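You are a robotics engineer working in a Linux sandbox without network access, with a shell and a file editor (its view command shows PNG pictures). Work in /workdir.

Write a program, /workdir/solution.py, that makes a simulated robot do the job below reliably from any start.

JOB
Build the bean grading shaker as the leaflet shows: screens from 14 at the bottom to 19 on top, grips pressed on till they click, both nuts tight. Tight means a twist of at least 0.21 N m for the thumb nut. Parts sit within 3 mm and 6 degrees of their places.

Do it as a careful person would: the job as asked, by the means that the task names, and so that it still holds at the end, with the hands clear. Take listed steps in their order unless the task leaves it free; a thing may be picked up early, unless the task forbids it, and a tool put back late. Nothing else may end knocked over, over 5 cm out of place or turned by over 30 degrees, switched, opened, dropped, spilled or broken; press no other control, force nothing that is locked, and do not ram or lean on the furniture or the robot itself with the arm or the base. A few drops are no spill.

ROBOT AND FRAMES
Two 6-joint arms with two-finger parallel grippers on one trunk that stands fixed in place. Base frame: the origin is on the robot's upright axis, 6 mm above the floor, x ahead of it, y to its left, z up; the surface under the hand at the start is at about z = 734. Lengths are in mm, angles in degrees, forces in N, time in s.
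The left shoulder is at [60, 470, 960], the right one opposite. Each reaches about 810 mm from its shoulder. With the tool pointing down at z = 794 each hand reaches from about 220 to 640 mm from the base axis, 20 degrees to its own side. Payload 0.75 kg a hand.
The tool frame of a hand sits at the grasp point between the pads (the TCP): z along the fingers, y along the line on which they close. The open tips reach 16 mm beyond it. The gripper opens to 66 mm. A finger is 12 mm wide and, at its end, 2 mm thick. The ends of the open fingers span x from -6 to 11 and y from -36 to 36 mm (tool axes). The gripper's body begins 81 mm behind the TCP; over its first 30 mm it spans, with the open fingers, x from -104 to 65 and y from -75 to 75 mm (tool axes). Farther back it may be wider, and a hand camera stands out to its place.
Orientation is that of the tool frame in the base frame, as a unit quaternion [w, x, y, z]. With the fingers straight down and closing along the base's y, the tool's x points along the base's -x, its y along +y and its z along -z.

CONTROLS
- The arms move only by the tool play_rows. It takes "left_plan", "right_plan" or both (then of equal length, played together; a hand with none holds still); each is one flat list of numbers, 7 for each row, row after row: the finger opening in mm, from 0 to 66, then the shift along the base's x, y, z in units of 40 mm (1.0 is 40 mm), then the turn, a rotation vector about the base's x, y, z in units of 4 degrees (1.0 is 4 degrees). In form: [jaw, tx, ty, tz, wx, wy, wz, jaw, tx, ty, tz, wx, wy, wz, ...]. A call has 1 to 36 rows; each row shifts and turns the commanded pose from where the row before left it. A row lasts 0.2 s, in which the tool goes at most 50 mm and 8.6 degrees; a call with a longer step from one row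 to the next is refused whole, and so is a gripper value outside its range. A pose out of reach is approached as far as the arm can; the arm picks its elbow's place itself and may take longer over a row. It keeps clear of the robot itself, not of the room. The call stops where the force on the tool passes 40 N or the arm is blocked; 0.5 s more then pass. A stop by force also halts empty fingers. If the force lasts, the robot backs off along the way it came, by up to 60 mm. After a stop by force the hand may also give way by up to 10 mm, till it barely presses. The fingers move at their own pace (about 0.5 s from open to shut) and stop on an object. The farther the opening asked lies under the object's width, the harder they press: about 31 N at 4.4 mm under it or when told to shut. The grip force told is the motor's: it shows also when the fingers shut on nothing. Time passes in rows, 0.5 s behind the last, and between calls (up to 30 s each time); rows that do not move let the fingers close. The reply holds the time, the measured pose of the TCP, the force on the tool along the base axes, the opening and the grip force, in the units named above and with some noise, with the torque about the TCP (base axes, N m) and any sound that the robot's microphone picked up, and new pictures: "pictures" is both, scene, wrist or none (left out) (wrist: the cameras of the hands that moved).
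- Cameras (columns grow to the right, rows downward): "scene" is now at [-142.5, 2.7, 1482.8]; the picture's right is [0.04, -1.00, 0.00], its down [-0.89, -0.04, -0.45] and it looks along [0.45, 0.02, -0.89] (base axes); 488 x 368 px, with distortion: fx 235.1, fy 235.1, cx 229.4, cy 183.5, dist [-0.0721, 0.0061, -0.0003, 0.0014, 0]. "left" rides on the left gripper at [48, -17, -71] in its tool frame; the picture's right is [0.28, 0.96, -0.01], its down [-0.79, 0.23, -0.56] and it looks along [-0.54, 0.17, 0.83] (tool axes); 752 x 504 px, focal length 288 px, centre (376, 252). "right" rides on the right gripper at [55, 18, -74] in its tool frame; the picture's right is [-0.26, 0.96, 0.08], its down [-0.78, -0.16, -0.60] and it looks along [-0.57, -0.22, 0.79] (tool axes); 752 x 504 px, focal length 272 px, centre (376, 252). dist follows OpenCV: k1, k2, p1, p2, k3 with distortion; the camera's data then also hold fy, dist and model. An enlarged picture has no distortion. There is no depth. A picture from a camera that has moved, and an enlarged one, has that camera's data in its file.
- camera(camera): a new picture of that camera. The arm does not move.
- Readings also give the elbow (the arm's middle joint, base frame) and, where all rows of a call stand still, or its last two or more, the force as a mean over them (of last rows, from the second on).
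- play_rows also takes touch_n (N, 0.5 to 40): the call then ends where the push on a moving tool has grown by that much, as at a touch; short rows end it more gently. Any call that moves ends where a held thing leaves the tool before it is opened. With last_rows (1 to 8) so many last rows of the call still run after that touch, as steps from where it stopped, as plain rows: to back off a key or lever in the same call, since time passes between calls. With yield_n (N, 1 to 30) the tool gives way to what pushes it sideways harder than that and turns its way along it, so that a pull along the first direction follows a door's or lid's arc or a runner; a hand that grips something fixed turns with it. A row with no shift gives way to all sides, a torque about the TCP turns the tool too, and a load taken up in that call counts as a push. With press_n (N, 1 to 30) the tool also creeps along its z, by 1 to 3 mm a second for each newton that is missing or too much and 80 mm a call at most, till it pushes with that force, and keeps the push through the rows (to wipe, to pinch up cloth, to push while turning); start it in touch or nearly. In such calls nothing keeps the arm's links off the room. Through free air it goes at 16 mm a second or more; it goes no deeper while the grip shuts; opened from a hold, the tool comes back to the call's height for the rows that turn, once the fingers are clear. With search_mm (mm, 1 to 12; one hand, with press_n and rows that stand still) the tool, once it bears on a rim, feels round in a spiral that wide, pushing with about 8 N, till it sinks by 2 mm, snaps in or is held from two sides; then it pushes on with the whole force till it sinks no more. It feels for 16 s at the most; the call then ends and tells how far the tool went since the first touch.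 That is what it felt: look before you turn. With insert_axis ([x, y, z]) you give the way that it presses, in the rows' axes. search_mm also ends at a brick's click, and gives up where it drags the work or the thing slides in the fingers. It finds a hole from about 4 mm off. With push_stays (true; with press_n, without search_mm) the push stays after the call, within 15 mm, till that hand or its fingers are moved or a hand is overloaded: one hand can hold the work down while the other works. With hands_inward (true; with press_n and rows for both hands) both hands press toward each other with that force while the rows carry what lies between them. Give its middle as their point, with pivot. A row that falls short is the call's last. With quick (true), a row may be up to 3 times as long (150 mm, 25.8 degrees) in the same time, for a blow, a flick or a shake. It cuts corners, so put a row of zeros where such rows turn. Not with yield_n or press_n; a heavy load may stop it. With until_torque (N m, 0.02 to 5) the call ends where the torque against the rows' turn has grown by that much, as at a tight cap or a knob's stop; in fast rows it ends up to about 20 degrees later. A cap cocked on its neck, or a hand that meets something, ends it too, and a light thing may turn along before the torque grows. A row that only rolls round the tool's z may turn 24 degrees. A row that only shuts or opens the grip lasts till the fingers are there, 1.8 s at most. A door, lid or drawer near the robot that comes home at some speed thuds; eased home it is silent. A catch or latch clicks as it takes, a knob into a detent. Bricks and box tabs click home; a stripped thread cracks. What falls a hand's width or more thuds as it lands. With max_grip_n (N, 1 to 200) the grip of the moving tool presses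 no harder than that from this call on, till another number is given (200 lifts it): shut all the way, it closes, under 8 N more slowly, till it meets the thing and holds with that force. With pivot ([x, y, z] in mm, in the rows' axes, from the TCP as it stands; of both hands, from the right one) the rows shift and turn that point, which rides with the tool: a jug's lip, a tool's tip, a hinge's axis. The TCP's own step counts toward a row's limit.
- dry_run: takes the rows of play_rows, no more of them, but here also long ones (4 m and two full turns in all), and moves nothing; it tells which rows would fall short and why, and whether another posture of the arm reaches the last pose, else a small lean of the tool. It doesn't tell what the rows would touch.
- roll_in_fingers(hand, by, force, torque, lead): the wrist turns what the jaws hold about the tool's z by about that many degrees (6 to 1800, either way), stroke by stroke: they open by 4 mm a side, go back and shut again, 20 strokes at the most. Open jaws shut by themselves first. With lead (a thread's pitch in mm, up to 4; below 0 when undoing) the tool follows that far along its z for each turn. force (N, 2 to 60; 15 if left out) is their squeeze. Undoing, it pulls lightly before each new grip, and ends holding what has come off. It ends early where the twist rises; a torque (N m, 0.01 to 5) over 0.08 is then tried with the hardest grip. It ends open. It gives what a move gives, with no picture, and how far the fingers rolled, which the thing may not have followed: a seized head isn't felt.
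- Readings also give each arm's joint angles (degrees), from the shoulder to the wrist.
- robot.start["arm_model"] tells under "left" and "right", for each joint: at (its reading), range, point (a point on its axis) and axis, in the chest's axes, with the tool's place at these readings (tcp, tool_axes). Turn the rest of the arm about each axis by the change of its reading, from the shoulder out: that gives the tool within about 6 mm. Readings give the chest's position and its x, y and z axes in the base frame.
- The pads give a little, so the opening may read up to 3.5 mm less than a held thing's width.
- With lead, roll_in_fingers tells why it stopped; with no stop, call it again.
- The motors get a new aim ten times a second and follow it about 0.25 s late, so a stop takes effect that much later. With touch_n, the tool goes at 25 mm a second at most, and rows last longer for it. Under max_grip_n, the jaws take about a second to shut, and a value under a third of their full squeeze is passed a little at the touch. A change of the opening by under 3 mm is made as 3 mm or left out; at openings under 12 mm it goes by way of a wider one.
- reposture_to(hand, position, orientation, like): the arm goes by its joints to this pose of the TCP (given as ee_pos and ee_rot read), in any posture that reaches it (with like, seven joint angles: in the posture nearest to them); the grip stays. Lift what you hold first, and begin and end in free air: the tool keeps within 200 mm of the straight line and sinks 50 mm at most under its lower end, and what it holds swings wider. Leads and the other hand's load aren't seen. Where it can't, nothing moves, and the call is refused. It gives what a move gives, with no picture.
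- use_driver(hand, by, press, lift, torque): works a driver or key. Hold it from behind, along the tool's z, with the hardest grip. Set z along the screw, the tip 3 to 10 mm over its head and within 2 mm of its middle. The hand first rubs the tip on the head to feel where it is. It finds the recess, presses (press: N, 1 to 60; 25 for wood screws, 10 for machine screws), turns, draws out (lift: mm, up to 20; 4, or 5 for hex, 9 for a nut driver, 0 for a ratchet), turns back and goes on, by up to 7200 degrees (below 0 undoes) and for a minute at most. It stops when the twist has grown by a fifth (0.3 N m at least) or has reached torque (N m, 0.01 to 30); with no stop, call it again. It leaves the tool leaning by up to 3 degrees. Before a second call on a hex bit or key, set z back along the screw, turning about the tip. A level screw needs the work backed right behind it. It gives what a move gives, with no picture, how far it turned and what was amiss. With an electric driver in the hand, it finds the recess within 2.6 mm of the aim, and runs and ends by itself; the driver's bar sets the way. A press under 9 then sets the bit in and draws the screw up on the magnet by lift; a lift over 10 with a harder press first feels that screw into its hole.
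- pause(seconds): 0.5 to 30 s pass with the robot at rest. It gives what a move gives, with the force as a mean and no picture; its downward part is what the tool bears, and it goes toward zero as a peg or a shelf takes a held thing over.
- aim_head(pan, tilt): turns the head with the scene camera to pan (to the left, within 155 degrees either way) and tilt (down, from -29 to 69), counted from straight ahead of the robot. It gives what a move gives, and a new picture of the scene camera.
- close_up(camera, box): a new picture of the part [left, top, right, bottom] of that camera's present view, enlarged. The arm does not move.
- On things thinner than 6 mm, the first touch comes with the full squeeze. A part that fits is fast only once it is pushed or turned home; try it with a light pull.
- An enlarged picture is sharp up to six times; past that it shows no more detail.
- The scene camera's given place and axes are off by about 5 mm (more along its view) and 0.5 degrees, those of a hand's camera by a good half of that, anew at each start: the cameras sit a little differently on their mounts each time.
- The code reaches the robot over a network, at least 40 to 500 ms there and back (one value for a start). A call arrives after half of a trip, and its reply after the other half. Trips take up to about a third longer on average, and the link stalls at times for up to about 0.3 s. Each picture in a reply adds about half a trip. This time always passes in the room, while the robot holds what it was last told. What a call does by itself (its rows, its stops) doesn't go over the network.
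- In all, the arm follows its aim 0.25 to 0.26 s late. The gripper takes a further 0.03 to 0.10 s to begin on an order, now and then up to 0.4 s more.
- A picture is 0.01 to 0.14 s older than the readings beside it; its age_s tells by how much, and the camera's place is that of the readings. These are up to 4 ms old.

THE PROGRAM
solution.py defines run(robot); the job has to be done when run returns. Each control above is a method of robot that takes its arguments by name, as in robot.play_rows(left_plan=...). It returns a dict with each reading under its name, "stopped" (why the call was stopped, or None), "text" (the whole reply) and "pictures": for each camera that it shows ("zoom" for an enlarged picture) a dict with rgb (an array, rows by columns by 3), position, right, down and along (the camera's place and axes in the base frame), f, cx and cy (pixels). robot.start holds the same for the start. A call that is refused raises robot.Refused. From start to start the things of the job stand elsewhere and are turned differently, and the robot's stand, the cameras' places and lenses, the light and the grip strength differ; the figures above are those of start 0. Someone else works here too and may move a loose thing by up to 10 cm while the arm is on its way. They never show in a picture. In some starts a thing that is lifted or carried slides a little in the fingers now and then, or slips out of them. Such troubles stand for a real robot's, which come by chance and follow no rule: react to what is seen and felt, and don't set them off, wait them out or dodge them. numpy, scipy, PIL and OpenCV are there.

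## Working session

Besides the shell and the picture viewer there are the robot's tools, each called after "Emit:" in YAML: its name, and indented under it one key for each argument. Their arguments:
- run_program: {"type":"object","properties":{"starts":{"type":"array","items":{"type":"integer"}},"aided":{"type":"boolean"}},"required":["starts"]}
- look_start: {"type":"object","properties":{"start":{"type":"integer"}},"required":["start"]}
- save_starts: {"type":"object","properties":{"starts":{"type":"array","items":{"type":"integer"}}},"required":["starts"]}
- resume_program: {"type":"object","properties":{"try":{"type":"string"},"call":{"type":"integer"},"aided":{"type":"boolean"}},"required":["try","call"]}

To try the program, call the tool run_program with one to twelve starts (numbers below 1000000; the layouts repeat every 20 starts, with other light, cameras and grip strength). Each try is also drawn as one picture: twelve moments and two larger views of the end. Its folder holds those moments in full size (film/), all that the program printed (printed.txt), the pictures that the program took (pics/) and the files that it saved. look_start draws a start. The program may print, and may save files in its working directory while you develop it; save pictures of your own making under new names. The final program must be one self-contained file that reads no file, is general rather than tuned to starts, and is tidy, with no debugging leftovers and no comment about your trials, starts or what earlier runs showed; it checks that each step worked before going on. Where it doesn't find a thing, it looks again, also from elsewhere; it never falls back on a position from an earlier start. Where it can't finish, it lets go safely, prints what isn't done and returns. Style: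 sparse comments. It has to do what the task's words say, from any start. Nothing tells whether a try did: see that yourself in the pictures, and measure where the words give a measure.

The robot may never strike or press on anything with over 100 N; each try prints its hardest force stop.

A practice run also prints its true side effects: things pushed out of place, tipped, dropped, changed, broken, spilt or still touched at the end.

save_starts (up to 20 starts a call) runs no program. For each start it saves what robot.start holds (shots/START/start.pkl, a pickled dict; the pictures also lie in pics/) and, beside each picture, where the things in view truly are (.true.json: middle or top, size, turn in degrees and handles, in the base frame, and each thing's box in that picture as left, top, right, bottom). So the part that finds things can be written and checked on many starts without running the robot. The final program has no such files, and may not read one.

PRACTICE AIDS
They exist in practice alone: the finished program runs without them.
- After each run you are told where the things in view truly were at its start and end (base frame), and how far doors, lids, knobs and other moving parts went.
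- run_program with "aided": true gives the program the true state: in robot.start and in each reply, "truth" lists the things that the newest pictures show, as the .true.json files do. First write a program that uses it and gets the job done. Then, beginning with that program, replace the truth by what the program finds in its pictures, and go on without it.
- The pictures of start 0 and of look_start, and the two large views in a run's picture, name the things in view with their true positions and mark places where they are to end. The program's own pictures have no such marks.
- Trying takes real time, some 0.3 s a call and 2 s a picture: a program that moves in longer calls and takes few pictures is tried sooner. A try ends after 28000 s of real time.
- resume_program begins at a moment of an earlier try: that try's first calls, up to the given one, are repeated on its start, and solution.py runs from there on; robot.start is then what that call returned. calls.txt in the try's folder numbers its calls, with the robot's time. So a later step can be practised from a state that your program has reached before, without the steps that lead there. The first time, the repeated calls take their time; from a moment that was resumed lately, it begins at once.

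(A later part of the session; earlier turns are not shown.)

```bash
cd /workdir && cat src/g_plan.py
```

```text
# ---------------------------------------------------------------- planning

PAD, TIPS = np.array([2.5, 0, 10]), np.array([(-5, 0, 16), (11, 0, 16)])
HOVER, PLAY = 55, 9


class Seat(Frame):
    """Where a part belongs on the base, and how far it slides on before it gets there."""

    def __init__(self, base, name, x, z, top):
        super().__init__(pose(np.array([x, 0, z]) * base.scale), base, name=name)
        self.depth, self.part = (top - z) * base.scale, None
        self.caught = self.done = False

    def over(self, height, yaw=0.0):
        return self.T @ pose(height * Z, rz(yaw))

    def offset(self, part):
        return (part.p - self.p) * [1, 1, 0]

    def height(self, part):
        """How far the highest point of the part's foot is over the seat."""
        T = inv(self.T) @ part.T
        return T[2, 3] + np.hypot(T[2, 0] * part.points[:, 0].max(), T[2, 1] * part.radius) * .8

    def near(self, part):
        return self.name == part.name and norm(self.offset(part)) < 25 and part.p[2] > self.p[2] - 6

    def bears(self, part):
        return self.near(part) and norm(self.offset(part)) < 3.5 and self.height(part) < self.depth - 2.5

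    def approach(self, part):
        """Shifts from the seat that lead in: drums come from the front, between the rods."""
        if part.radius < 20:
            return [(self.depth + 32) * Z, (self.depth + 12) * Z]
        up = max(self.depth + 17, TABLE + 55 - self.p[2]) * Z
        return [up + 8 * Z - 85 * self.T[:3, 1], up - 35 * self.T[:3, 1], up]


def hold(kind, lean, offset=np.zeros(3)):
    R = ry(-rad(lean)) @ DOWN
    lowest = R[2] @ PAD - 9 if kind == 'grip' else (TIPS @ R[2]).min()
    if kind in ('screen', 'pan'):
        offset = offset + 6 * R[0, 2] * X + np.interp(abs(lean), [0, 24, 40, 56], [1, 4.5, 7.5, 10.5]) * Z
    return pose(offset - R @ PAD * [1, 1, 0] + (HOLDS[kind][1] - lowest) * Z, R)


def holds(part):
    """Tool poses in the part's frame, before any turn about its axis, each with its cost."""
    offsets = {'bar': np.outer([0, 20, -20, 38, -38], X)}.get(part.kind, [0 * X])
    if part.kind in ('screen', 'pan'):
        offsets = [side * (RIM - WALL / 2) * part.scale * Y for side in (1, -1)]
    tilt = deg(np.arccos(part.T[2, 2].clip(-1, 1)))
    found = [((.6 * lean ** 2 + .4 * (abs(lean) - tilt) ** 2) / 2000 + abs(offset[0]) / 40, hold(part.kind, lean, offset))
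             for lean in [*range(-136, 137, 8), -44, 44, 52, 60] for offset in offsets if abs(abs(lean) - tilt) < 66]
    return sorted(found, key=lambda item: item[0])


def pokes(part):
    """Tool poses with the shut fingertips on the part's top, each with its cost."""
    leans = [(lean, ry(-rad(lean)) @ DOWN) for lean in (0, 20, -20, 32, -32, 44, -44, 52, -52, 60)]
    return [(lean ** 2 / 1000, pose(part.height * Z - R @ [4 + 5 * np.sign(lean), 0, 16], R)) for lean, R in leans]


def turns(part):
    return rad([0, 180] if part.kind == 'bar' else np.arange(0, 360, 10))


def awkward(q):
    if q is None:
        return np.inf
    room = np.minimum((q - Q_MIN) / rad([20, 20, 48, 55, 25, 25]), (Q_MAX - q) / rad([20, 18, 20, 55, 25, 25]))
    return (1 - room).clip(0) ** 2 @ [3, 3, 8, 3, 3, 2]


def body_room(arm, q):
    """How far the hand stays from the robot's deck and from the feet of its arms."""
    x, y, z = apply(forward(arm.side, q), arm.corners).T
    r = np.hypot(x - 60, np.abs(y) - 470)
    return np.min(np.maximum([x - 175, r - 130, r - 100], [z - 865, z - 900, z - 1100]))


def clearance(arm, q, jaw, points, load=None, floor=TABLE):
    """The least room round the hand, and round the fingers and their load, up to 40 mm."""
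    T = arm.place(q)
    solids = [(T, s, 0) for s in arm.tool.shapes] + [(forearm_pose(T, q), s, 0) for s in arm.forearm.shapes]
    solids += [(shifted(T, sign * jaw / 2 * T[:3, 1]), f.shapes[0], 1) for f, sign in zip(arm.fingers, (-1, 1))]
    solids += [(T @ load[0], load[1], 1)] if load else []
    middles = np.array([apply(A, s.middle) for A, s, _ in solids])
    near = cdist(middles, points) < [[s.reach + 40] for _, s, _ in solids]
    room = [min(40, 3 * body_room(arm, q) - 5), 40]
    for (A, s, fine), close in zip(solids, near):
        if close.any():
            room[fine] = min(room[fine], s.distance((points[close] - A[:3, 3]) @ A[:3, :3]).min())
        if floor > TABLE or not fine:
            room[fine] = min(room[fine], (s.corners @ A[2, :3]).min() + A[2, 3] - floor)
    return room


def cheapest(arm, options, jaw, points, load=None, limit=np.inf):
    """Of several lists of tool poses, the cost and the number of the one that is easiest to go through."""
    best = (limit, None)
    first = [awkward(arm.solve(poses[-1])) for poses in options]
    for i in np.argsort(first):
        if first[i] >= best[0]:
            break
        path = [arm.solve(T) for T in reversed(options[i])]
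        strain, crowding = max(map(awkward, path)), 0
        if strain >= best[0] or np.ptp(path, axis=0).max() > 2.5:
            continue
        for q in path:
            if strain + crowding >= best[0]:
                break
            body, fine = clearance(arm, q, jaw, points, load)
            crowding = max(crowding, (max(0, 26 - min(body, 2.2 * fine)) / 9) ** 2 if body > 4 and fine > -1 else np.inf)
        if strain + crowding < best[0]:
            best = (strain + crowding, i)
    return best


class Planner(Cell):
    def obstacles(self, arm, *ignored):
        clouds = [apply(p.T, p.points) for p in self.parts if p not in ignored and p is not arm.held]
        return np.vstack(clouds + [self.clutter])

    def way_out(self, part):
        """Shifts that lead to a part where it lies, on the table or on the base."""
        for seat in self.seats:
            if seat.near(part):
                return [d + 20 * Z for d in seat.approach(part)]
        return [HOVER * Z]

    def picking(self, arm, part, G, limit=np.inf):
        """The cost of the best way to take hold like G, and G turned accordingly."""
        turned = [pose(R=rz(a)) @ G for a in turns(part)]
        if abs(part.T[2, 2]) < .7:
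            level = np.arctan2(part.T[2, 1], part.T[2, 0]) + np.arctan2(G[0, 1], G[1, 1])
            turned = [pose(R=rz(level + a)) @ G for a in (0, np.pi)]
        options = [[shifted(part.T @ H, d) for d in [*self.way_out(part), 0]] for H in turned]
        cost, i = cheapest(arm, options, part.width + PLAY, self.obstacles(arm, part), None, limit)
        return (np.inf, None) if i is None else (cost, turned[i])

    def placing(self, arm, part, G, seat, limit=np.inf):
        """The cost of the best way to the seat for a part held like G, and the part's yaw there."""
        beneath = [s.part for s in self.seats if s.part and abs(s.local[0, 3]) < 1]
        points = self.obstacles(arm, part, *beneath)
        points = points[(points[:, 2] > seat.p[2] + 12) | (self.base.footing(points) > 25)]
        bores = apply(seat.T, [-ROD_X * X * self.scale, ROD_X * X * self.scale] if part.kind == 'bar' else [0 * X])
        load = None if part.radius < 20 else (inv(G), part.hull)
        if part.kind != 'bar':
            points = points[cdist(points[:, :2], bores[:, :2]).min(1) > 8]
        twists = rad([0, 50] if part.kind == 'nut' else [0])
        options = [[shifted(seat.over(0, yaw) @ G, d) for d in seat.approach(part)]
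                   + [seat.over(0, yaw - a) @ G for a in twists] for yaw in turns(part)]
        cost, i = cheapest(arm, options, part.width + 12, points, load, limit)
        return (np.inf, None) if i is None else (cost, turns(part)[i])

    def plan(self, part, seat, variety=0):
        """The cost, the arm and the hold that bring a part to its seat best."""
        best = (np.inf, None, None)
        for (cost, G), arm in product(holds(part), self.arms):
            cost += self.rng.uniform(0, variety)
            pick, H = self.picking(arm, part, G, (best[0] - cost) / .6)
            if H is not None:
                cost += .6 * pick
                cost += self.placing(arm, part, G, seat, best[0] - cost)[0]
                best = min(best, (cost, arm, H), key=lambda item: item[0])
        return best

    def touching(self, part, seat, options):
        """The cost, the arm and the best of the given tool poses at a part on its seat, in the seat's frame."""
        best = (np.inf, None, None)
        for (cost, G), arm in product(options, self.arms):
            strain, yaw = self.placing(arm, part, G, seat, best[0] - cost)
            if yaw is not None:
                best = (cost + strain, arm, pose(R=rz(yaw)) @ G)
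        return best

    def sweep(self, nut, seat):
        """The arm, the hold and the clockwise run of yaws with which a nut on its rod is best turned."""
        points = self.obstacles(self.arms[0], nut)
        points, runs = points[norm((points - seat.p)[:, :2], axis=1) > 13], []
        for arm, lean in product(self.arms, (0, 16, 24, 32, 40, 48, -32, -48)):
            G, yaws, last = hold('nut', lean), [], None
            for yaw in rad(np.arange(720, 0, -10)):
                T = seat.over(4, yaw) @ G
                q = arm.solve(T) if cheapest(arm, [[T]], nut.width + 14, points)[0] < 2.5 else None
                yaws = yaws[-15:] + [yaw] if q is not None and last is not None and norm(q - last) < 1 else [yaw]
                runs.append((len(yaws) - abs(lean) / 5 - awkward(q), arm, G, yaws))
                last = q
        return max(runs, key=lambda run: run[0])[1:]

    def nudging(self, lid, seat):
        """The arm, a tool pose beside the lid's rim and the direction from which the lid is best pushed to the middle."""
        points = self.obstacles(self.arms[0], *[p for p in self.shaker() if p.kind in ('screen', 'lid')])
        turned = [rz(rad(yaw)) @ ry(rad(lean)) @ DOWN for yaw in range(0, 360, 15) for lean in (0, 20, -20, 36, -36, 50)]
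        best = (np.inf, None, None, None)
        for angle, arm in product((0, 15, -15, 30, -30, 45, -45, 60, -60), self.arms):
            side = rz(rad(angle)) @ unit(seat.offset(lid))
            rim = lid.p + lid.radius * side + 2 * Z
            options = [[pose(rim + shift - R @ [3, 0, 16], R) for shift in (45 * side + 30 * Z, 16 * side, 2 * side)]
                       for R in turned if R[:, 2] @ side < .05]
            cost, i = cheapest(arm, options, 0, points, None, best[0] - (angle / 25) ** 2)
            if i is not None:
                best = (cost + (angle / 25) ** 2, arm, options[i][1], side)
        return best[1:]

    def free_places(self, part, count):
        """Some poses in which the part could be laid on bare table."""
        spots = self.rng.permutation(table_spots(14, left=440))
        rests = [part.resting(84 * (part.kind == 'grip'), yaw) for yaw in self.rng.uniform(0, 360, 40)]
        poses = [shifted(rests[i % 40], spot) for i, spot in enumerate(spots)]
        free = np.ones(len(spots), bool)
        for x in np.array([-1, 0, 1]) * (part.points[:, 0].max() - part.radius):
            P = spots + x * np.array(poses)[:, :3, 0]
            gaps = [p.footing(P) - 6 for p in self.parts if p is not part] + [KDTree(self.uneven).query(P)[0]]
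            free &= np.min(gaps, 0) > max(part.radius, 25) + 14
        return [poses[i] for i in np.flatnonzero(free)[:count]]

    def relay(self, part, seat, limit):
        """The arm, the hold and the free place by way of which a part gets to its seat at less than the given cost."""
        def few(costs):
            ranked = sorted(costs, key=lambda item: item[0])
            return [item for arm in self.arms for item in [c for c in ranked if c[1] is arm and c[0] < limit][:5]]

        def easiest(ways, limit):
            best = (np.inf, None, None)
            for cost, arm, G in ways:
                cost += .6 * self.picking(arm, part, G, (min(limit, best[0]) - cost) / .6)[0]
                best = min(best, (cost, arm, G), key=lambda item: item[0])
            return best

        start, best = part.T, None
        firsts = [(arm, self.picking(arm, part, G)) for (_, G), arm in product(holds(part), self.arms)]
        firsts = few([(.6 * cost + 1.5 * (1 + (start @ G)[2, 2]), arm, G) for arm, (cost, G) in firsts if G is not None])
        places = self.free_places(part, (220 if part.kind in ('grip', 'bar') else 35) * (3 if limit > 15 else 1))
        part.T = part.resting(84 * (part.kind == 'grip'), 0)
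        lasts = few([(cost + self.placing(arm, part, G, seat)[0], arm, G)
                     for (cost, G), arm in product(holds(part), self.arms)])
        for part.T in places:
            cost = easiest(lasts, limit)[0] + gap(start, part.T)[0] / 400
            first, arm, G = easiest(firsts, limit - cost)
            if cost + first < limit:
                limit, best = cost + first, (arm, G, part.T)
        part.T = start
        return best

    def route(self, arm, goal):
        """Joint waypoints that lead round everything on the table."""
        points, load = self.obstacles(arm), arm.held and (arm.held.local, arm.held.hull)
        lever = np.array([520, 480, 380, 170, 220, 130])

        def room(q):
            return min(clearance(arm, q, max(arm.jaw, arm.width), points, load, TABLE + 25))

        ends = [(q, room(q) - 3) for q in (arm.q, goal)]

        def clear(q):
            return room(q) >= min(22, *[least + .12 * norm((q - end) * lever) for end, least in ends])

        def passable(a, b):
            steps = np.linspace(a, b, int(norm((b - a) * lever) / 22) + 3)[1:-1]
            return all(clear(q) for q in self.rng.permutation(steps))

        if passable(arm.q, goal):
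            return [goal]
        exits = [arm.solve(shifted(T, length * unit(way))) for T in (arm.place(arm.q), arm.place(goal))
                 for way in (Z, -X, arm.sign * Y, -T[:3, 2], arm.sign * Y - X) for length in (50, 120, 240)]
        exits = [q for q in exits if q is not None and clear(q)]
        for count in (120, 400, 800):
            samples = arm.q + self.rng.uniform(-.3, 1.3, (count, 1)).clip(0, 1) * (goal - arm.q)
            samples += self.rng.normal(size=(count, 6)) * self.rng.uniform(.3, 1.2, (count, 1)) * rad(22)
            free = exits + [q for q in samples if allowed(q, 6) and room(q) > 24]
            nodes = np.array([arm.q, goal] + [q for q in free if min(chain(arm.side, q)[1][0], arm.place(q)[0, 3]) > 190])
            length, tested = cdist(nodes * lever, nodes * lever) + 60, set()
            for _ in range(700):
                total, before = dijkstra(length, indices=1, return_predecessors=True)
                if total[0] > 1e5:
                    break
                path = [0]
                while path[-1] != 1:
                    path.append(before[path[-1]])
                for i, j in zip(path, path[1:]):
                    if (i, j) not in tested and not passable(nodes[i], nodes[j]):
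                        length[i, j] = length[j, i] = 1e6
                        break
                    tested.add((i, j))
                else:
                    return list(nodes[path[1:]])
        raise Trouble(f'the {arm.side} arm finds no free way')

    def travel(self, arm, T):
        arm.trim = np.eye(4)
        goal = arm.solve(T, 0)
        if goal is None:
            raise Trouble('a pose is out of reach')
        arm.follow(self.route(arm, goal), 22 if arm.held else 32)


def seats_on(base):
    """The places of all parts, in the order of the leaflet."""
    stack = [row[1] for row in KIT[:7]] + ['lid']
    rows = [('grip', x, BOARD + .8, PIN_TOP) for x in (-PIN_X, PIN_X)]
    rows += [(name, 0, 17.4 + 27 * level, 25 + 27 * level) for level, name in enumerate(stack)]
    rows += [('clamp bar', 0, ROD_STEP, ROD_TOP)]
    rows += [(name, x, z, ROD_TOP) for name, z in (('buffer', 251.6), ('thumb nut', 267.1)) for x in (-ROD_X, ROD_X)]
    return [Seat(base, *row) for row in rows]
```

```bash
cd /workdir && cat src/h_job.py
```

```text
# ---------------------------------------------------------------- the job

LOOKOUTS = [((340, 230, 1085), 50, 25, -45), ((400, 330, 890), 40, 5, 70), ((520, 300, 900), 70, 30, 40),
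            ((300, 250, 880), 60, -5, -30), ((380, 260, 860), 45, 42, 0), ((420, 250, 1060), 40, 35, 130)]
FASTENED = ('grip', 'nut')
TIGHT = .21


class Job(Planner):
    def park(self, but=None):
        for arm in self.arms:
            if self.head is None:
                home = arm.solve(arm.home)
                arm.follow([arm.q - rad([0, 13, 0, 0, 0, 0]), home - rad([0, 4, 0, 0, 0, 0]), home])
            elif arm is not but and not arm.parked:
                self.travel(arm, arm.home)

    def reach(self, arm, T, jaw):
        self.park(arm)
        arm.jaw = jaw
        self.travel(arm, T)

    def survey(self):
        """Finds the parts, and learns the errors of both arms from their cameras."""
        self.park()
        for pan, tilt in ((0, 50), (-7, 53), (3, 48)):
            self.aim_head(pan, tilt)
            self.parts, self.base, view = [], None, self.overview()
            self.gauge(view)
            self.recognise(view, KIT + KIT)
            if len(self.parts) == len(KIT):
                break
        if self.base is None:
            raise Trouble('the base was not found')
        self.clutter, self.uneven = clutter(view, self.parts)
        for arm in self.arms:
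            self.register(arm, self.hand_view(arm).freeze(), 9, 3)
            for (x, y, z), yaw, lean, roll in LOOKOUTS:
                R = rz(rad(-yaw * arm.sign)) @ ry(-rad(lean)) @ rz(rad(-roll * arm.sign)) @ DOWN
                T = pose([x, self.base.p[1] + y * arm.sign, z], R)
                if cheapest(arm, [[T]], 66, self.obstacles(arm))[0] < 3:
                    with suppress(Trouble):
                        self.travel(arm, T)
                        self.register(arm, self.hand_view(arm).freeze(), *((5, 1.5) if arm.sightings else (9, 3)))
            self.park()
        self.adjust(view)
        self.recognise(view, KIT, True)
        self.clutter, self.uneven = clutter(view, self.parts, [seen for arm in self.arms for _, seen, _ in arm.sightings])
        for arm in self.arms:
            arm.sightings = [(q, Frame(seen.T), covariance) for q, seen, covariance in arm.sightings]
        self.first, self.seats = (view, [p.middle for p in self.parts]), seats_on(self.base)

    def loose(self, seat):
        """The part for a seat; where the head does not see one, the hands look behind and beside the shaker."""
        away = unit((self.base.p - self.head.p) * [1, 1, 0])
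        spots = self.base.p + np.array([130 * away, 250 * away, -110 * away, 250 * Y, -250 * Y])
        for spot, arm in product(spots, self.arms):
            found = [p for p in self.parts if p.name == seat.name and all(s.part is not p for s in self.seats)]
            if found:
                return min(found, key=lambda p: (not seat.near(p), p.p[1] * np.sign(seat.local[0, 3])))
            turned = [rz(rad(yaw)) @ ry(rad(lean)) @ DOWN for yaw in range(0, 360, 20) for lean in (-35, -20, 20, 35)]
            options = [[pose(spot - R @ [-20, 0, 200], R)] for R in turned]
            i = cheapest(arm, options, 66, self.obstacles(arm), None, 3)[1]
            if i is not None:
                self.reach(arm, options[i][0], 66)
                self.recognise(self.hand_view(arm), KIT, True)
        raise Trouble(f'the {seat.name} was not found')

    def pick(self, arm, part, G):
        way, lean = self.way_out(part), 4 * (part.kind == 'bar')
        room = clearance(arm, arm.solve(part.T @ G), part.width + PLAY, self.obstacles(arm, part))[1]
        jaw = part.width + PLAY + np.clip(room - PLAY / 2, 0, 10)
        self.reach(arm, shifted(part.T @ G, way[0]), jaw)
        for shift in (way[-1], 30 * Z):
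            arm.settle(shifted(part.T @ G, shift), 3)
            if (self.measure(arm, part, [4, 4, lean], [lean, lean, 8]) < .8
                    and self.measure(arm, part, 5, 6, (2 * part.radius + 110,), False) < .65):
                raise Trouble(f'the {part.name} is not where it was')
        T = part.T @ G
        T = shifted(T, max(0, TABLE + 2 - apply(T, TIPS)[:, 2].min()) * Z)
        arm.settle(shifted(T, 28 * Z), 2 if room > 10 else 1)
        if not arm.lower(T, 16, 5, 6):
            raise Trouble(f'the way to the {part.name} is blocked')
        arm.settle(T, 1.2, 3)
        arm.grip(0, part.squeeze)
        if not arm.has(part):
            arm.grip(jaw)
            raise Trouble(f'the {part.name} is not between the fingers')
        part.attach(arm.tool)
        arm.held, part.hold, part.turned = part, G, 0.0
        arm.leave(way[::-1])
        self.check_hold(arm)

    def check_hold(self, arm, spans=(), learn=True):
        """Finds how the part lies in the fingers now."""
        part, local = arm.held, arm.held.local
        if self.measure(arm, part, 3, [4, 9, 4], spans, learn) < .65:
            part.local = local
            if self.measure(arm, part, 6, 10, (2 * part.radius + 110,), False) < .5:
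                part.local = local
                raise Trouble(f'the {part.name} has shifted in the hand')

    def let_go(self, arm, way):
        part, arm.held = arm.held, None
        part.attach(None)
        arm.grip(part.width + 14)
        arm.leave(way[::-1])

    def lay_down(self, arm, T):
        part, local = arm.held, arm.held.local
        part.T = T
        holds = [H for _, H in (self.picking(arm, part, G) for G in (inv(local), part.hold)) if H is not None]
        part.local = local
        if not holds:
            raise Trouble(f'the {part.name} cannot be laid down there')
        goal = T @ holds[0]
        self.travel(arm, shifted(goal, HOVER * Z))
        with suppress(Trouble):
            self.check_hold(arm)
        lowest = apply(goal, np.vstack([apply(part.local, part.points), TIPS]))[:, 2].min()
        goal = shifted(goal, (TABLE - lowest) * Z)
        arm.settle(shifted(goal, 14 * Z), 2)
        arm.lower(goal, 6, -1.5)
        self.let_go(arm, [HOVER * Z])
        part.T = T

    def insert(self, arm, part, seat):
        yaw = self.placing(arm, part, inv(part.local), seat)[1]
        if yaw is None:
            raise Trouble(f'the {part.name} cannot be brought to its place as it is held')

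        def goal(shift, turn=0):
            return shifted(seat.over(0, yaw - turn), shift) @ inv(part.local)

        way, below = seat.approach(part), self.seats[self.seats.index(seat) - 1]
        mouth = .7 * below.offset(below.part) if part.kind in ('screen', 'lid') else 0
        spans = (2 * part.radius + 110,) + (70,) * (part.kind in ('nut', 'buffer'))
        self.travel(arm, goal(way[0]))
        self.check_hold(arm, spans[:1])
        arm.follow(arm.line(goal(way[-1])), 15)
        started = False
        for attempt in range(9):
            if not started:
                # The cameras are least sure along the head's line of sight, so later tries zigzag that way.
                aim = mouth + .35 * attempt * (-1) ** attempt * X + self.rng.normal() * .08 * attempt * Y
                turn = self.rng.normal() * rad(.1) * attempt
                arm.settle(goal(aim + (seat.depth + 7) * Z, turn), 1.5)
                self.check_hold(arm, spans)
                arm.settle(goal(aim + (seat.depth + 3) * Z, turn), .7)
            start, end = min(seat.depth, seat.height(part)) - 5, seat.depth - 8 if part.kind == 'nut' else -3
            arm.lower(goal(aim, turn), start, end, 7 if started else 4)
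            self.check_hold(arm, spans, False)
            if seat.bears(part) and seat.height(part) < (12 if part.kind in FASTENED else 3):
                break
            started = seat.bears(part) and not started
            if not started:
                arm.leave([max(0, seat.p[2] + seat.depth + 7 - part.p[2]) * Z])
                if part.local[:3, 2] @ part.hold[2, :3] < np.cos(rad(20)):
                    raise Trouble(f'the {part.name} has turned in the fingers')
        else:
            raise Trouble(f'the {part.name} does not go on')
        if part.radius > 20 and norm(seat.offset(part)) > 1.2:
            arm.follow(arm.line(shifted(arm.tool.T, -seat.offset(part) - Z)), 5, False)
        if part.kind == 'nut':
            arm.follow(arm.path([goal(seat.height(part) * Z, turn) for turn in rad(range(10, 51, 10))]), 25, False, 3)
        self.let_go(arm, [d + 12 * Z for d in way] if part.radius > 20 else [38 * Z])

    def press(self, grip, seat):
        """Presses on a grip with the shut fingers, harder and harder, till it clicks."""
        _, arm, G = self.touching(grip, seat, pokes(grip))
        if arm is None:
            raise Trouble('the grip cannot be reached')
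        self.reach(arm, seat.over(25) @ G, 0)
        arm.settle(seat.over(12) @ G, 2)
        if self.measure(arm, grip, [1, 1, 3], [2, 2, 0], (140,)) < .5:
            raise Trouble('the grip is not on its pin')
        T = seat.over(max(0, seat.height(grip) - 1)) @ G
        arm.settle(shifted(T, 6 * Z), 1.5)
        sunk = 0
        for push in (0, 5, 10, 15, 20, 24, 28, 32):
            arm.follow(arm.line(shifted(T, -sunk * Z)), 5, False, push)
            sunk = max(0, T[2, 3] - arm.tool.p[2])
            if self.clicked() or sunk > 9:
                break
        arm.leave([35 * Z])

    def clicked(self):
        return any(sound in arm.heard for arm in self.arms for sound in ('snap', 'click'))

    def screw(self, nut, seat):
        """Runs a nut down stroke by stroke, and turns on till the hardest grip slips over its knurl."""
        arm, G, yaws = self.sweep(nut, seat)
        angles, jaw, testing, slips = deg(yaws[0] - np.array(yaws[1:])), nut.width + 13, False, 0
        if len(yaws) < 5:
            raise Trouble('the thumb nut cannot be turned where it is')

        def at(yaw, up=0.0):
            return seat.over(np.clip(nut.p[2] - seat.p[2], -2, seat.depth) + up, yaw)

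        self.reach(arm, at(yaws[0], 30) @ G, jaw)
        self.measure(arm, nut, [.5, .5, 2], [1, 1, 0], (130,))
        while slips < 4:
            if nut.turned > 3800:
                raise Trouble('the thumb nut does not get tight')
            first = yaws[0] - testing * rad(self.rng.uniform(0, 15))
            arm.settle(at(first) @ G, 1.5)
            nut.T = at(0)
            if self.measure(arm, nut, [.3, .3, 1], [.5, .5, 0], learn=False) < .5:
                raise Trouble('the thumb nut is not on its rod')
            arm.settle(at(first) @ G, 1, 2)
            for squeeze in (7, 200):  # A soft first touch keeps the stack from being jolted.
                arm.grip(0, squeeze)
            if not arm.has(nut):
                raise Trouble('the thumb nut is not between the fingers')
            # A long slip would roll the nut out of the fingers, so near the end the strokes go in pieces.
            near = nut.turned > 1500 or seat.height(nut) < 2
            pieces = [[8], [16], [24], [32]] if testing else np.array_split(angles, len(yaws) // 2 if near else 1)
            changes, twist = arm.stroke(seat.T, pieces, jaw, not testing)
            nut.turned += pieces[len(changes) - 1][-1]
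            seat.caught = nut.turned > 700
            slipped = max(changes) > .05 and min(changes) < -.05
            slips = slips + 1 + (twist >= TIGHT) if slipped else max(0, slips - .5)
            testing = slipped or (near and not testing and (len(changes) < len(pieces) or abs(changes[-1]) > .05))
        seat.caught = seat.done = True
        arm.leave([35 * Z])

    def nudge(self, lid, seat):
        arm, T, side = self.nudging(lid, seat)
        if arm is None:
            raise Trouble('the lid cannot be reached')
        away = 29 * side + 30 * Z
        self.reach(arm, shifted(T, away), 0)
        self.measure(arm, lid, [1, 1, 0], 0, (220,))
        arm.settle(T, 1.5)
        asked = 0
        for _ in range(12):
            self.measure(arm, lid, [1.5, 1.5, 0], 0, (220,), False)
            gone = (T[:3, 3] - arm.tool.p) @ side
            if seat.offset(lid) @ side < .9 or gone > 20 or asked > gone + 4:
                break
            room = clearance(arm, arm.q, 0, apply(lid.T, lid.shapes[0].cloud(1.5)))[1]
            asked = max(asked + 1, gone + room)
            arm.follow(arm.line(shifted(T, -asked * side)), 5, False)
        arm.leave([12 * side, away])

    def straighten(self):
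        """Pushes the stack back where it has crept aside; returns whether all of it is within its tolerance."""
        seat = next(seat for seat in self.seats if seat.name == 'lid')
        for attempt in range(5):
            self.locate([self.enlarge(seat.p + 20 * Z, 220)], seat.part, [2.5, 2.5, 0], 0)
            if attempt == 4 or norm(seat.offset(seat.part)) < 1.8:
                break
            with suppress(Trouble):
                self.nudge(seat.part, seat)
                self.park()
            self.get_clear()
        return all(norm(seat.offset(seat.part)) < 3 for seat in self.seats if seat.done)

    def bring(self, part, seat, attempt):
        cost, arm, G = self.plan(part, seat, attempt)
        relay = self.relay(part, seat, min(cost, 30) - 2.5) if cost > 5 + attempt / 2 else None
        if relay:
            self.pick(relay[0], part, relay[1])
            self.lay_down(relay[0], relay[2])
            self.measure(relay[0], part, [6, 6, 0], [0, 0, 12])
            cost, arm, G = self.plan(part, seat)
        if arm is None:
            raise Trouble(f'the {part.name} cannot be reached')
        self.pick(arm, part, G)
        self.insert(arm, part, seat)

    def withdraw(self):
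        """Lays down what is still held and brings both hands clear."""
        for arm in self.arms:
            part = arm.held
            if part and arm.has(part) and not any(seat.bears(part) for seat in self.seats):
                arm.leave(self.way_out(part)[::-1])
                for T in sorted(self.free_places(part, 80), key=lambda T: gap(T, part.T)[0]):
                    if arm.held and arm.has(part):
                        with suppress(Trouble):
                            self.lay_down(arm, T)
            elif part:
                part.attach(None)
                arm.held = None
            if not arm.held and not arm.parked:
                arm.grip(max(arm.jaw, arm.width + 14 * (arm.jaw == 0 and arm.width > .7)))
                arm.leave([35 * Z])
        self.park()

    def sits(self, part, seat):
        """Whether the head sees the part home in its seat."""
        if not seat.near(part):
            return False
        mm = 2.5 if part.radius > 20 else .6
        part.T = seat.over(np.clip(part.p[2] - seat.p[2], 0, seat.depth))
        view = self.enlarge(part.middle, 2 * part.points[:, 0].max() + 110)
        self.locate([view], part, [mm, mm, 2 + seat.depth / 5], [2.5, 2.5, 0])
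        highest = seat.depth if part.kind in FASTENED else 3.5 if part.radius > 20 else 2.4
        if not self.shows(view, part) or seat.height(part) > highest:
            return False
        if part.kind in LOOSE_FITS:
            part.T = seat.T
            self.locate([view], part, [mm, mm, 0], 0)
        return norm(seat.offset(part)) < (4.5 if part.radius > 20 else 2.6)

    def judge(self, part, seat):
        part.attach(self.base)
        if part.kind == 'grip' and self.clicked():
            seat.caught = seat.done = True
        seat.part = part if seat.caught or self.sits(part, seat) else None
        if not seat.part:
            part.attach(None)
        elif part.kind not in FASTENED:
            seat.done = True
        if seat.done and part.kind not in LOOSE_FITS:
            part.T = seat.T

    def mount(self, seat):
        fault = 'it does not sit right'
        for arm in self.arms:
            arm.heard = ''
        for attempt in range(8):
            part = seat.part
            try:
                if not part:
                    part = self.loose(seat)
                    self.bring(part, seat, attempt)
                    part.attach(self.base)
                if part.kind == 'grip' and not self.clicked():
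                    self.press(part, seat)
                if part.kind == 'nut':
                    self.screw(part, seat)
                self.park()
            except (Trouble, self.robot.Refused, ValueError) as trouble:
                fault = trouble
                self.get_clear()
            view = self.overview()
            self.follow_base(view)
            if part:
                self.judge(part, seat)
            self.review(view)
            if seat.done:
                return
        raise Trouble(f'the {seat.name} could not be mounted: {fault}')

    def get_clear(self):
        for _ in range(3):
            with suppress(Trouble):
                self.withdraw()
                if not any(arm.held for arm in self.arms):
                    return
        raise Trouble('the hands could not be brought clear')


def run(robot):
    job = Job(robot)
    try:
        job.survey()
        for seat in job.seats:
            job.mount(seat)
            straight = seat.part.kind not in ('bar', 'nut') or job.straighten()
        print('The shaker is built.' if straight else 'All parts are on, but the stack could not be straightened.')
    except (Trouble, robot.Refused, ValueError) as trouble:
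        with suppress(Trouble, robot.Refused, ValueError):
            job.get_clear()
        missing = ', '.join(seat.name for seat in job.seats if not seat.done) or 'all parts'
        print(f'Stopped: {trouble}. Not mounted: {missing}.')
```

```bash
cd /workdir && cat exp/dev.py exp/trace.py exp/full.py; echo ------; cat exp/t10.py; echo -----; cat exp/t29.py; echo ----; cat exp/t34.py; echo ----; cat exp/t35.py; echo; cat exp/plan_all.sh exp/sum.sh exp/ed.py
```

```text
import pickle,time,traceback,copy,os
np.set_printoptions(precision=2,suppress=True,linewidth=190)
def draw(view,bodies,others,k=2,spacing=4):
    im=cv2.resize(view.rgb[...,::-1],None,fx=k,fy=k,interpolation=cv2.INTER_CUBIC)
    for b in bodies:
        P,uv,n=outline(view,b,others,spacing)
        for u in uv: cv2.circle(im,tuple(int(v) for v in ((u+.5)*k-.5)*16),12,(255,0,255),-1,cv2.LINE_AA,4)
    return im
def extra(r):
    return [l for l in r['text'].split('\n') if not l.startswith(('left_','right_','chest','head pan','time','left joints','right joints'))]
def f1(v,n=1): return '['+' '.join(f'{x:.{n}f}' for x in np.ravel(v))+']'

import builtins
LOG=open('log.txt','w'); BRIEF=[]
def log(*a): builtins.print(*a,file=LOG,flush=True)
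def f1(v,n=1): return ('['+' '.join(f'{x:.{n}f}' for x in np.ravel(v))+']').replace('-0.0 ','0 ').replace('0.0 ','0 ') if n!=1 else '['+' '.join('0' if abs(x)<.05 else f'{x:.1f}' for x in np.ravel(v))+']'
TRUTH=[]; LIMIT=11000
def true(name,p):
    ts=sorted([t for t in TRUTH if name in t['name']],key=lambda t:norm(np.array(t['centre'])-p))
    return f"{f1(ts[0]['centre'],0)} yaw {ts[0]['yaw']} tilt {ts[0]['tilt']}" if ts else '?'
class Spy:
    def __init__(s,r,n=0): s.r=r; s.n=n; s.start=r.start; s.Refused=r.Refused; s.t=0; s.pics=0
    def __getattr__(s,k):
        if k.startswith('__'): raise AttributeError(k)
        def f(**kw):
            if time.time()-T00>LIMIT: raise SystemExit('dev time limit')
            try: out=getattr(s.r,k)(**kw)
            except s.Refused as e: log('REFUSED',k,e); raise
            s.n+=1; s.t=out.get('time',s.t); s.pics+=len(out.get('pictures',()))
            if out.get('truth') and out.get('pictures'): TRUTH[:]=out['truth']
            e=[l for l in extra(out) if not l.startswith(('Picture','picture','done','Done','ok','stops so far'))] if k not in('camera','close_up') else []
            if e and 'torque grew' not in e[0] or len(e)>1: log(f'#{s.n} NOTE {k}',[x[:170] for x in e],*([[out.get(a+b) for b in ('_gripper_width','_ee_pos')] for a in SHOULDER if a+'_plan' in kw] if out['stopped'] else []))
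            return out
        return f
J=[None]; T00=time.time(); VIEWS=[]
def wrap_(cls,name,after=None,before=None):
    old=getattr(cls,name)
    def new(self,*a,**k):
        if before: before(self,*a,**k)
        out=old(self,*a,**k)
        if after: after(self,out,*a,**k)
        return out
    setattr(cls,name,new)
def stamp(): return f'#{J[0].robot.n}'
def rel(A,B): return f1(B[:3,3]-A[:3,3])+f1(deg(rotvec(B[:3,:3]@A[:3,:3].T)))
def t_init(s,*a):
    Exception.__init__(s,*a); 'torque grew' in str(a[0]) or log(stamp(),'TROUBLE',str(a[0])[:70],'<'+'<'.join([f.name for f in traceback.extract_stack()[::-1] if f.name not in('new','t_init')][:5]))
Trouble.__init__=t_init
def gc0(c):
    import sys
    if sys.exc_info()[1] and not isinstance(sys.exc_info()[1],Trouble): log('TROUBLE ERROR',traceback.format_exc())
wrap_(Job,'get_clear',None,gc0)
wrap_(Cell,'__init__',None,lambda c,r:(J.__setitem__(0,c),setattr(c,'robot',r)))
wrap_(Cell,'hand_view',lambda c,v,*a,**k:VIEWS.append(v)); wrap_(Cell,'enlarge',lambda c,v,*a,**k:VIEWS.append(v))
PRE={}
def at_seat(c,part):
    seats=[s for s in c.seats if s.name==part.name and norm((s.p-part.p)[:2])<30]
    return ['SEAT',f1(part.p-seats[0].p),f1(deg(part.T[:2,2]))] if seats else []
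def dump(c,part,arm=None):
    ims=[cv2.resize(draw(v,c.parts,c.parts,1,6),(int(v.size[0]*504/v.size[1]),504)) for v in VIEWS]
    if not ims: return
    cv2.imwrite(f'o{c.robot.n:04d}.jpg',np.hstack(ims),[1,90])
    pickle.dump(dict(scale=c.scale,pre=PRE,parts=[(p.kind,p.name,p.colour,p.T) for p in c.parts],i=c.parts.index(part),links=[(l.T,[s.corners for s in l.shapes]) for l in c.links],side=arm and arm.side,q=arm and arm.q,
        views=[(cv2.imencode('.png',v.rgb)[1],v.f,v.centre,v.T) for v in VIEWS]),open(f'o{c.robot.n:04d}.pkl','wb'))
def m0(c,arm,part,*a,**k): VIEWS.clear(); PRE.update(tool=arm.tool.T,part=part.local,base=c.base.T,world=[(p.kind,p.name,p.colour,p.T) for p in c.parts])
def m1(c,out,arm,part,*a,**k):
    P0=PRE['part'] if part.parent is None else part.parent.T@PRE['part']
    log(stamp(),f'see {out:.2f} tool',rel(PRE['tool'],arm.tool.T),'part',rel(P0,part.T),'base',f1((c.base.p-PRE['base'][:3,3])[:2]),*at_seat(c,part),true('nut',part.middle) if part.kind=='nut' and TRUTH else '')
    if out<.9 or len(VIEWS)>1: dump(c,part,arm)
wrap_(Cell,'measure',m1,m0)
def si1(c,out,part,seat):
    log(stamp(),'SITS',out,*at_seat(c,part),[round(support([(v,part)],c.parts,1.8)[0],2).item() for v in VIEWS if support([(v,part)],c.parts,1.8)[1]],true('',part.middle)); dump(c,part)
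wrap_(Job,'sits',si1,lambda *a:VIEWS.clear())
wrap_(Cell,'overview',lambda c,v:PRE.update(ov=None) or OV.__setitem__(0,v)); OV=[None]
def r1(c,out,*a):
    new=[(p.name,f1(p.p,0),round(deg(np.arccos(p.T[2,2].clip(-1,1))))) for p in c.parts if p not in RV]; gone=[p.name for p in RV if p not in c.parts]; VIEWS.clear()
    if new or gone or norm(c.base.p-PRE['b'])>1:
        log(stamp(),'REVIEW gone',gone,'new',new,'base',f1(c.base.p-PRE['b'])); cv2.imwrite(f'r{c.robot.n:04d}.jpg',draw(OV[0],c.parts,c.parts,1,5),[1,92])
RV=[]
wrap_(Cell,'review',r1,lambda c,v:RV.__setitem__(slice(None),c.parts))
wrap_(Cell,'follow_base',lambda c,o,v:log(stamp(),'  base',f1(c.base.p-PRE['b']),'%.2f'%support([(v,p) for p in c.shaker()],c.parts,1.8)[0]),lambda c,v:PRE.update(b=c.base.p))
def shear():
    g=lambda n:np.array([t['centre'] for t in TRUTH if n in t['name']] or [[np.nan]*3])[0]
    return f1((g('lid')-g('bar'))[:2],0)+'~'+f1(J[0].seats[9].offset(J[0].seats[9].part)[:2])
wrap_(Arm,'stroke',lambda a,o,ax,ps,j,w:log(stamp(),' stroke',len(ps),'wary' if w else 'TEST',f1(o[0]),'%.2f'%o[1],shear()))
wrap_(Planner,'nudging',lambda c,o,*a:log(stamp(),'NOTE nudge',shear(),o[0] and (o[0].side[0],lean_of(o[1]),f1(o[2][:2]))))
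wrap_(Job,'straighten',lambda c,o:log(stamp(),'NOTE straight',o,shear()))
def f_after(a,out,path,pace=25,free=True,push=0,**k):
    if not free: log(stamp(),' push',push,'miss',rel(a.place(path[-1]),a.tool.T),'F',f1(a.force,0),f't6 {a.moment@a.tool.T[:3,2]/a.tool.T[2,2]:.2f}','w',a.width)
wrap_(Arm,'follow',f_after)
def s0(a,*x,**k): PRE['n']=a.robot.n
def s1(a,out,T,within=1,*x,**k):
    if within<1.3 and a.robot.n>PRE['n']: log(stamp(),' settle',a.robot.n-PRE['n'],rel(T,a.tool.T),'q',f1(deg(a.q),0),f'b {abs(deg(a.bias)).max():.1f}')
wrap_(Arm,'settle',s1,s0)
wrap_(Arm,'grip',lambda a,o,w,*k: w==0 and log(stamp(),' shut',a.width,a.reply[a.side+'_finger_force']))
def lean_of(G): return f'{deg(np.arccos(-G[2,2]))*np.sign(-G[2,0]):.0f}'
wrap_(Job,'pick',None,lambda c,a,p,G,*x:log(stamp(),'PICK',f1(p.p[:2],0),a.side[0],lean_of(G)+'aside'*bool(p.radius<20 and abs(inv(G)[1,3])>5)))
wrap_(Planner,'sweep',lambda c,o,*a:log(stamp(),'SWEEP',o[0].side[0],lean_of(o[1]),len(o[2])))
def save(c,seat):
    log(stamp(),'STEP',c.seats.index(seat),seat.name,f'(t{c.robot.t:.0f} w{time.time()-T00:.0f} mem {__import__("resource").getrusage(0).ru_maxrss>>10} base {f1(c.base.p[:2])})')
    v=c.first[0]
    pickle.dump(dict(n=c.robot.n,scale=c.scale,parts=[(p.kind,p.name,p.colour,p.T,p.parent is not None) for p in c.parts],seats=[c.parts.index(s.part) if s.part else -1 for s in c.seats],head=c.head.T,whole=dict(c.whole),clutter=(c.clutter,c.uneven),
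        first=(cv2.imencode('.jpg',v.rgb,[1,97])[1],v.f,v.centre,c.first[1]),
        arms=[dict(aim=a.aim,error=a.error,jaw=a.jaw,bias=a.bias,mount=a.mount,reply={k:v for k,v in a.reply.items() if k!='pictures'},sightings=[(q,v.T,C) for q,v,C in a.sightings]) for a in c.arms],start=dict(c.robot.start)),open(f'step{c.seats.index(seat)}.pkl','wb'))
wrap_(Job,'mount',None,save)
def restore(robot,path):
    d=pickle.load(open(path,'rb'))
    class Fake:
        start=d['start']; Refused=KeyError
        def reposture_to(s,**k): return s.start
    c=Job(Fake()); c.robot=Spy(robot or Fake(),d['n']); c.robot.start=d['start']; c.scale=d['scale']; c.head=Frame(d['head']); c.whole=d['whole']; c.clutter,c.uneven=d['clutter']
    c.parts=[Part(k,n,col,c.scale,T) for k,n,col,T,_ in d['parts']]; c.base=[p for p in c.parts if p.kind=='base'][0]; c.seats=seats_on(c.base)
    if 'first' in d:
        im,f,ce,pl=d['first']; c.first=(View(dict(rgb=cv2.imdecode(im,1),f=f,cx=ce[0]+.5,cy=ce[1]+.5),c.head),pl)
    for s,i in zip(c.seats,d['seats']):
        if i>=0: s.part=c.parts[i]; s.part.attach(c.base); s.done=True
    for a,e in zip(c.arms,d['arms']):
        a.robot=c.robot; a.aim,a.error,a.jaw,a.bias=e['aim'],e['error'],e['jaw'],e['bias']; a.sightings=[(q,Frame(T),C) for q,T,C in e['sightings']]; a.calibrate(); a.read(e['reply'])
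    return c
def sv1(c,out):
    log(stamp(),'SURVEY',len(c.parts),f'scale {c.scale:.4f}',[len(a.sightings) for a in c.arms]); cv2.imwrite('survey.jpg',draw(c.first[0],c.parts,c.parts,1,5),[1,92])
wrap_(Job,'survey',sv1)

def sway():
    c=J[0]; view,first=c.enlarge(c.seats[10].p,170),c.base.T
    fit([(view,s.part) for s in c.seats[10:13]],[c.base.sliding(3,0)],c.parts); p=c.base.p; c.base.T=first; VIEWS.pop()
    return p[:2]
SW=[]
def g0(a,w,sq=200):
    names=[f.name for f in traceback.extract_stack()]
    if 'screw' not in names or not SWAY: return
    if sq==7: SW[:]=[sway()]
    else: SW.append(sway())
    if w: log(stamp(),' sway',f1(SW[1]-SW[0]),f1(SW[2]-SW[0]))
wrap_(Arm,'grip',None,g0); SWAY=True
_run=run
def run(robot):
    _run(Spy(robot)); c=J[0]
    log(stamp(),'END',sum(bool(s.part) for s in c.seats),f'(t{c.robot.t:.0f} w{time.time()-T00:.0f})')
    if c.base: cv2.imwrite('end.jpg',c.enlarge(c.base.middle,330).rgb[...,::-1])
------
exec(open('exp/off.py').read())
class Fake:
    Refused=KeyError
    def __init__(s,log): s.start=log[0][1]; s.log=log
    def reposture_to(s,**k): return s.start
def world(st):
    if st in (26,34):
        d=pickle.load(open(f'runs/022_start{st}/step0.pkl','rb')); c=Planner(Fake([(0,d['start'])])); c.scale=d['scale']; c.clutter,c.uneven=d['clutter']
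        c.parts=[Part(k,n,col,c.scale,T) for k,n,col,T,_ in d['parts']]; c.base=[p for p in c.parts if p.kind=='base'][0]; c.seats=seats_on(c.base)
        for a in c.arms: put(a,a.home)
        return c
    log=pickle.load(open(glob.glob(f'runs/00[78]_start{st}/log.pkl')[0],'rb'))
    c=Planner(Fake(log)); s,ps,vs,C=pickle.load(open(f'exp/ba/ba{st}.pkl','rb'))
    c.scale=s; c.parts=[Part(k,n,col,s,T) for k,n,col,T in ps]; c.base=[p for p in c.parts if p.kind=='base'][0]; c.seats=seats_on(c.base)
    c.sides=[]
    for row in vs[1:]:
        pic,T=row[:2]; a=c.arms[int(abs(pic['f']-c.robot.start['pictures']['left']['f'])>.01)]; a.tool.T=T@inv(a.mount); c.sides.append(View(pic,a.camera,[a.tool,*a.fingers]).freeze())
    c.ov=View(vs[0][0],Frame(vs[0][1])); c.head=c.ov.parent; c.clutter,c.uneven=clutter(c.ov,c.parts,c.sides)
    for a in c.arms: put(a,pose([330,470*a.sign,1080],rz(rad(-65*a.sign))@DOWN))
    return c
def put(a,T):
    a.q=a.solve(T,-5); a.tool.T=T; a.forearm.T=forearm_pose(T,a.q)
if __name__=='__main__':
  for st in [int(a) for a in sys.argv[1:]] or STS:
    c=world(st); out=[]; t0=time.time(); tr=0
    for seat in c.seats:
        part=min([p for p in c.parts if p.name==seat.name and p.parent is None],key=lambda p:p.p[1]*np.sign(seat.local[0,3]))
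        cost,a,G=c.plan(part,seat)
        if cost>5:
            r=c.relay(part,seat,min(cost,30)-2.5)
            if r:
                out.append(f'[{cost:.0f} {r[0].side[0]}>{r[2][0,3]:.0f},{r[2][1,3]:.0f}]'); part.T=r[2]; cost,a,G=c.plan(part,seat)
        if a is None: out.append(f'{part.kind[:3]}:NONE')
        else:
            _,yaw=c.placing(a,part,G,seat); park=a.tool.T; t1=time.time(); n=''
            lean=deg(np.arccos(-G[2,2]))*np.sign(-G[2,0]); qs=a.solve(shifted(seat.over(seat.depth,yaw)@G,0))
            try:
                a.jaw=a.width=part.width+PLAY; T=shifted(part.T@G,HOVER*Z); n+=str(len(c.route(a,a.solve(T)))); put(a,T)
                part.T=T@inv(G); part.attach(a.tool); a.held=part; a.jaw=a.width=part.width
                T=shifted(seat.over(0,yaw)@G,seat.approach(part)[0]); n+=str(len(c.route(a,a.solve(T))))
            except Trouble: n+='X'; print('ROUTE',st,n,f1(part.p,0),f1(deg(a.q),0),f1(deg(a.solve(T)),0),[f1(clearance(a,q,a.jaw,c.obstacles(a),a.held and (a.held.local,a.held.hull),TABLE+25),0) for q in (a.q,a.solve(T))])
            a.held=None; put(a,park); tr+=time.time()-t1
            out.append(f'{part.kind[:2]}:{a.side[0]}{lean:+.0f} {cost:.1f} e{deg(qs[2]):.0f} {n}')
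        part.attach(c.base); part.T=seat.T; seat.part=part
    lid=c.seats[9]; nn=''
    for ang in range(0,360,45):
        lid.part.T=shifted(lid.T,3*rz(rad(ang))@X); a,T,side=c.nudging(lid.part,lid)
        nn+=' -' if a is None else f' {a.side[0]}{deg(np.arccos(np.clip(side@rz(rad(ang))@X,-1,1))):.0f}'
    out.append('N'+nn)
    print(st,' | '.join(out),f'{time.time()-t0-tr:.0f}s {tr:.0f}s',len(c.clutter),flush=True)
-----
__name__='x'
exec(open('exp/t10.py').read())
c=world(12)
buf=min([p for p in c.parts if p.kind=='buffer'],key=lambda p:abs(p.p[1]+20))
def best(points,rolls=(0,),jaw=None):
    out=[]
    for a in c.arms:
        rows=[]
        for lean in [*range(28,66,4),*range(-64,-26,4)]:
          for roll in rolls:
            G=hold('buffer',lean); G=G@pose(PAD)@pose(R=rz(rad(roll)))@pose(-PAD)
            for t in rad(np.arange(0,360,5)):
                T=buf.T@pose(R=rz(t))@G
                q=inverse(a.side,T,None)
                if gap(forward(a.side,q),T)[0]>.5 or deg(q[1])>68.5 or deg(q[4])<10: continue
                cl=clearance(a,q,buf.width+PLAY if jaw is None else jaw,points)
                rows.append((min(cl[0],2.2*cl[1]),f'{a.side} lean {lean} roll {roll} t {deg(t):.0f} q {f1(deg(q),0)} {f1(cl,0)}'))
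        out.append(max(rows)[1])
    return out
print('base only',best(np.vstack([c.clutter,apply(c.base.T,c.base.points)])))
for k,seat in enumerate(c.seats[:12]):
    if k in (0,2,7,11): print(k,best(c.obstacles(c.arms[0],buf)))
    part=[p for p in c.parts if p.name==seat.name and p.parent is None and p is not buf][0]; part.attach(c.base); part.T=seat.T; seat.part=part
print(best(c.obstacles(c.arms[0],buf)))
for r in (15,30,45,60): print(best(c.obstacles(c.arms[0],buf),(-r,r)))
----
import glob,sys,os
os.chdir('/tmp')
for f in sorted(glob.glob('/workdir/src/*.py'))+['/workdir/exp/dev.py']: exec(compile(open(f).read(),f,'exec'))
src=open('/workdir/exp/trace.py').read()
exec(src[src.index('class Spy'):src.index('J=[None]')]+src[src.index('def restore'):src.index('def sv1')]); T00=time.time()
def pickcost(c,part): return min(c.picking(a,part,G)[0] for (_,G),a in product(holds(part),c.arms))
if __name__=='__main__':
  rng=np.random.default_rng(int(sys.argv[1])); 
  ds=sorted(glob.glob('/workdir/runs/0[23][058]_start*/step12.pkl'))[int(sys.argv[1])::2]
  for d in ds:
    for k in (0,1,0,1,0,1,3,4,5,6,7,8,9,10,11,12,13,14):
        f=d.replace('step12',f'step{k}')
        if not os.path.exists(f): continue
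        c=restore(None,f); seat=c.seats[k]
        found=[p for p in c.parts if p.name==seat.name and p.parent is None]
        if not found: continue
        part=c.loose(seat); T=part.T; m=part.middle
        for _ in range(300):
            a=rng.uniform(0,7); part.T=pose(m+rz(a)@X*rng.uniform(40,100),rz(rad(rng.uniform(-60,60))))@pose(-m)@T
            P=apply(part.T,part.points)
            if min(p.footing(P).min() for p in c.parts if p is not part)>10 and cdist(P[::5,:2],c.uneven[:,:2]).min()>10 and part.middle[0]<700 and part.middle[0]>280 and min(norm(part.middle[:2]-s[:2]) for s in SHOULDER.values())<730: break
        else: continue
        cost=pickcost(c,part); out=''
        if cost>30:
            all_=c.parts; fix=[]
            for o in all_:
                if o is not part and o.parent is None and norm(o.middle-part.middle)<260:
                    c.parts=[p for p in all_ if not p.rides_on(o)]
                    if pickcost(c,part)<12: fix.append(o.name)
            c.parts=[part]; out=f'{f1(part.middle[:2],0)} axis {deg(np.arctan2(*part.T[1::-1,2])):.0f} alone {pickcost(c,part):.1f} fix {fix}'
        print(d[-14:-11],k,part.kind,f'{cost:.0f}',out,flush=True)
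----
__name__='x'
exec(open('/workdir/exp/t34.py').read())
c=restore(None,'/workdir/runs/030_start33/step1.pkl'); seat=c.seats[1]; part=c.loose(seat)
d=pickle.load(open('/workdir/runs/030_start33/o0100.pkl','rb')) if os.path.exists('/workdir/runs/030_start33/o0100.pkl') else None
print(sorted(os.listdir('/workdir/runs/030_start33')))
print(part.middle,part.p)
mid=part.middle+[53,-68,0]; ax=unit((mid-[496,-338,0])*[1,1,0]); yaw=deg(np.arctan2(ax[1],ax[0]))+90
part.T=shifted(part.resting(84,yaw),[*mid[:2],TABLE]); print(part.p,ax,pickcost(c,part))
all_=c.parts
for o in all_:
    if o is not part and o.parent is None and norm(o.middle-part.middle)<260:
        c.parts=[p for p in all_ if not p.rides_on(o)]; print(o.name,f1(o.p[:2],0),round(o.footing(apply(part.T,part.points)).min()),round(pickcost(c,part),1))

export OPENBLAS_NUM_THREADS=1
(python3 exp/t10.py 20 21 2 3 4 5 7 8 9 26 34 > /tmp/a.txt 2>&1 &  python3 exp/t10.py 10 11 12 13 15 16 17 18 19 > /tmp/b.txt 2>&1; wait); cat /tmp/a.txt /tmp/b.txt | sed -E 's/ e[0-9]+ [0-9]+//g; s/ \| / /g; s/[a-z]{2}:[lr][-+][0-9]+ [0-3]\.[0-9] /. /g' | tail -30
for d in "$@"; do echo "== $d"; grep -E "STEP|TROUBLE|PICK|NOTE|REFUSED|REVIEW|SITS False|SWEEP|SURVEY|END|Error" $d/log.txt | grep -v "heard: snap" | sed -E 's/^(#[0-9]+) STEP ([0-9]+).*/|\2\1/; s/^#[0-9]+ PICK \[[^]]*\] //; s/NOTE play_rows //' | cut -c1-120 | uniq | head -70 | tr '\n' ' '; echo; done
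def sub(path,*pairs):
    s=open(path).read()
    for a,b in zip(pairs[::2],pairs[1::2]):
        assert s.count(a)==1,(path,a,s.count(a))
        s=s.replace(a,b)
    open(path,'w').write(s)
def between(path,a,b,new):
    s=open(path).read(); i=s.index(a); j=s.index(b,i) if b else len(s)
    open(path,'w').write(s[:i]+new+s[j:])
```

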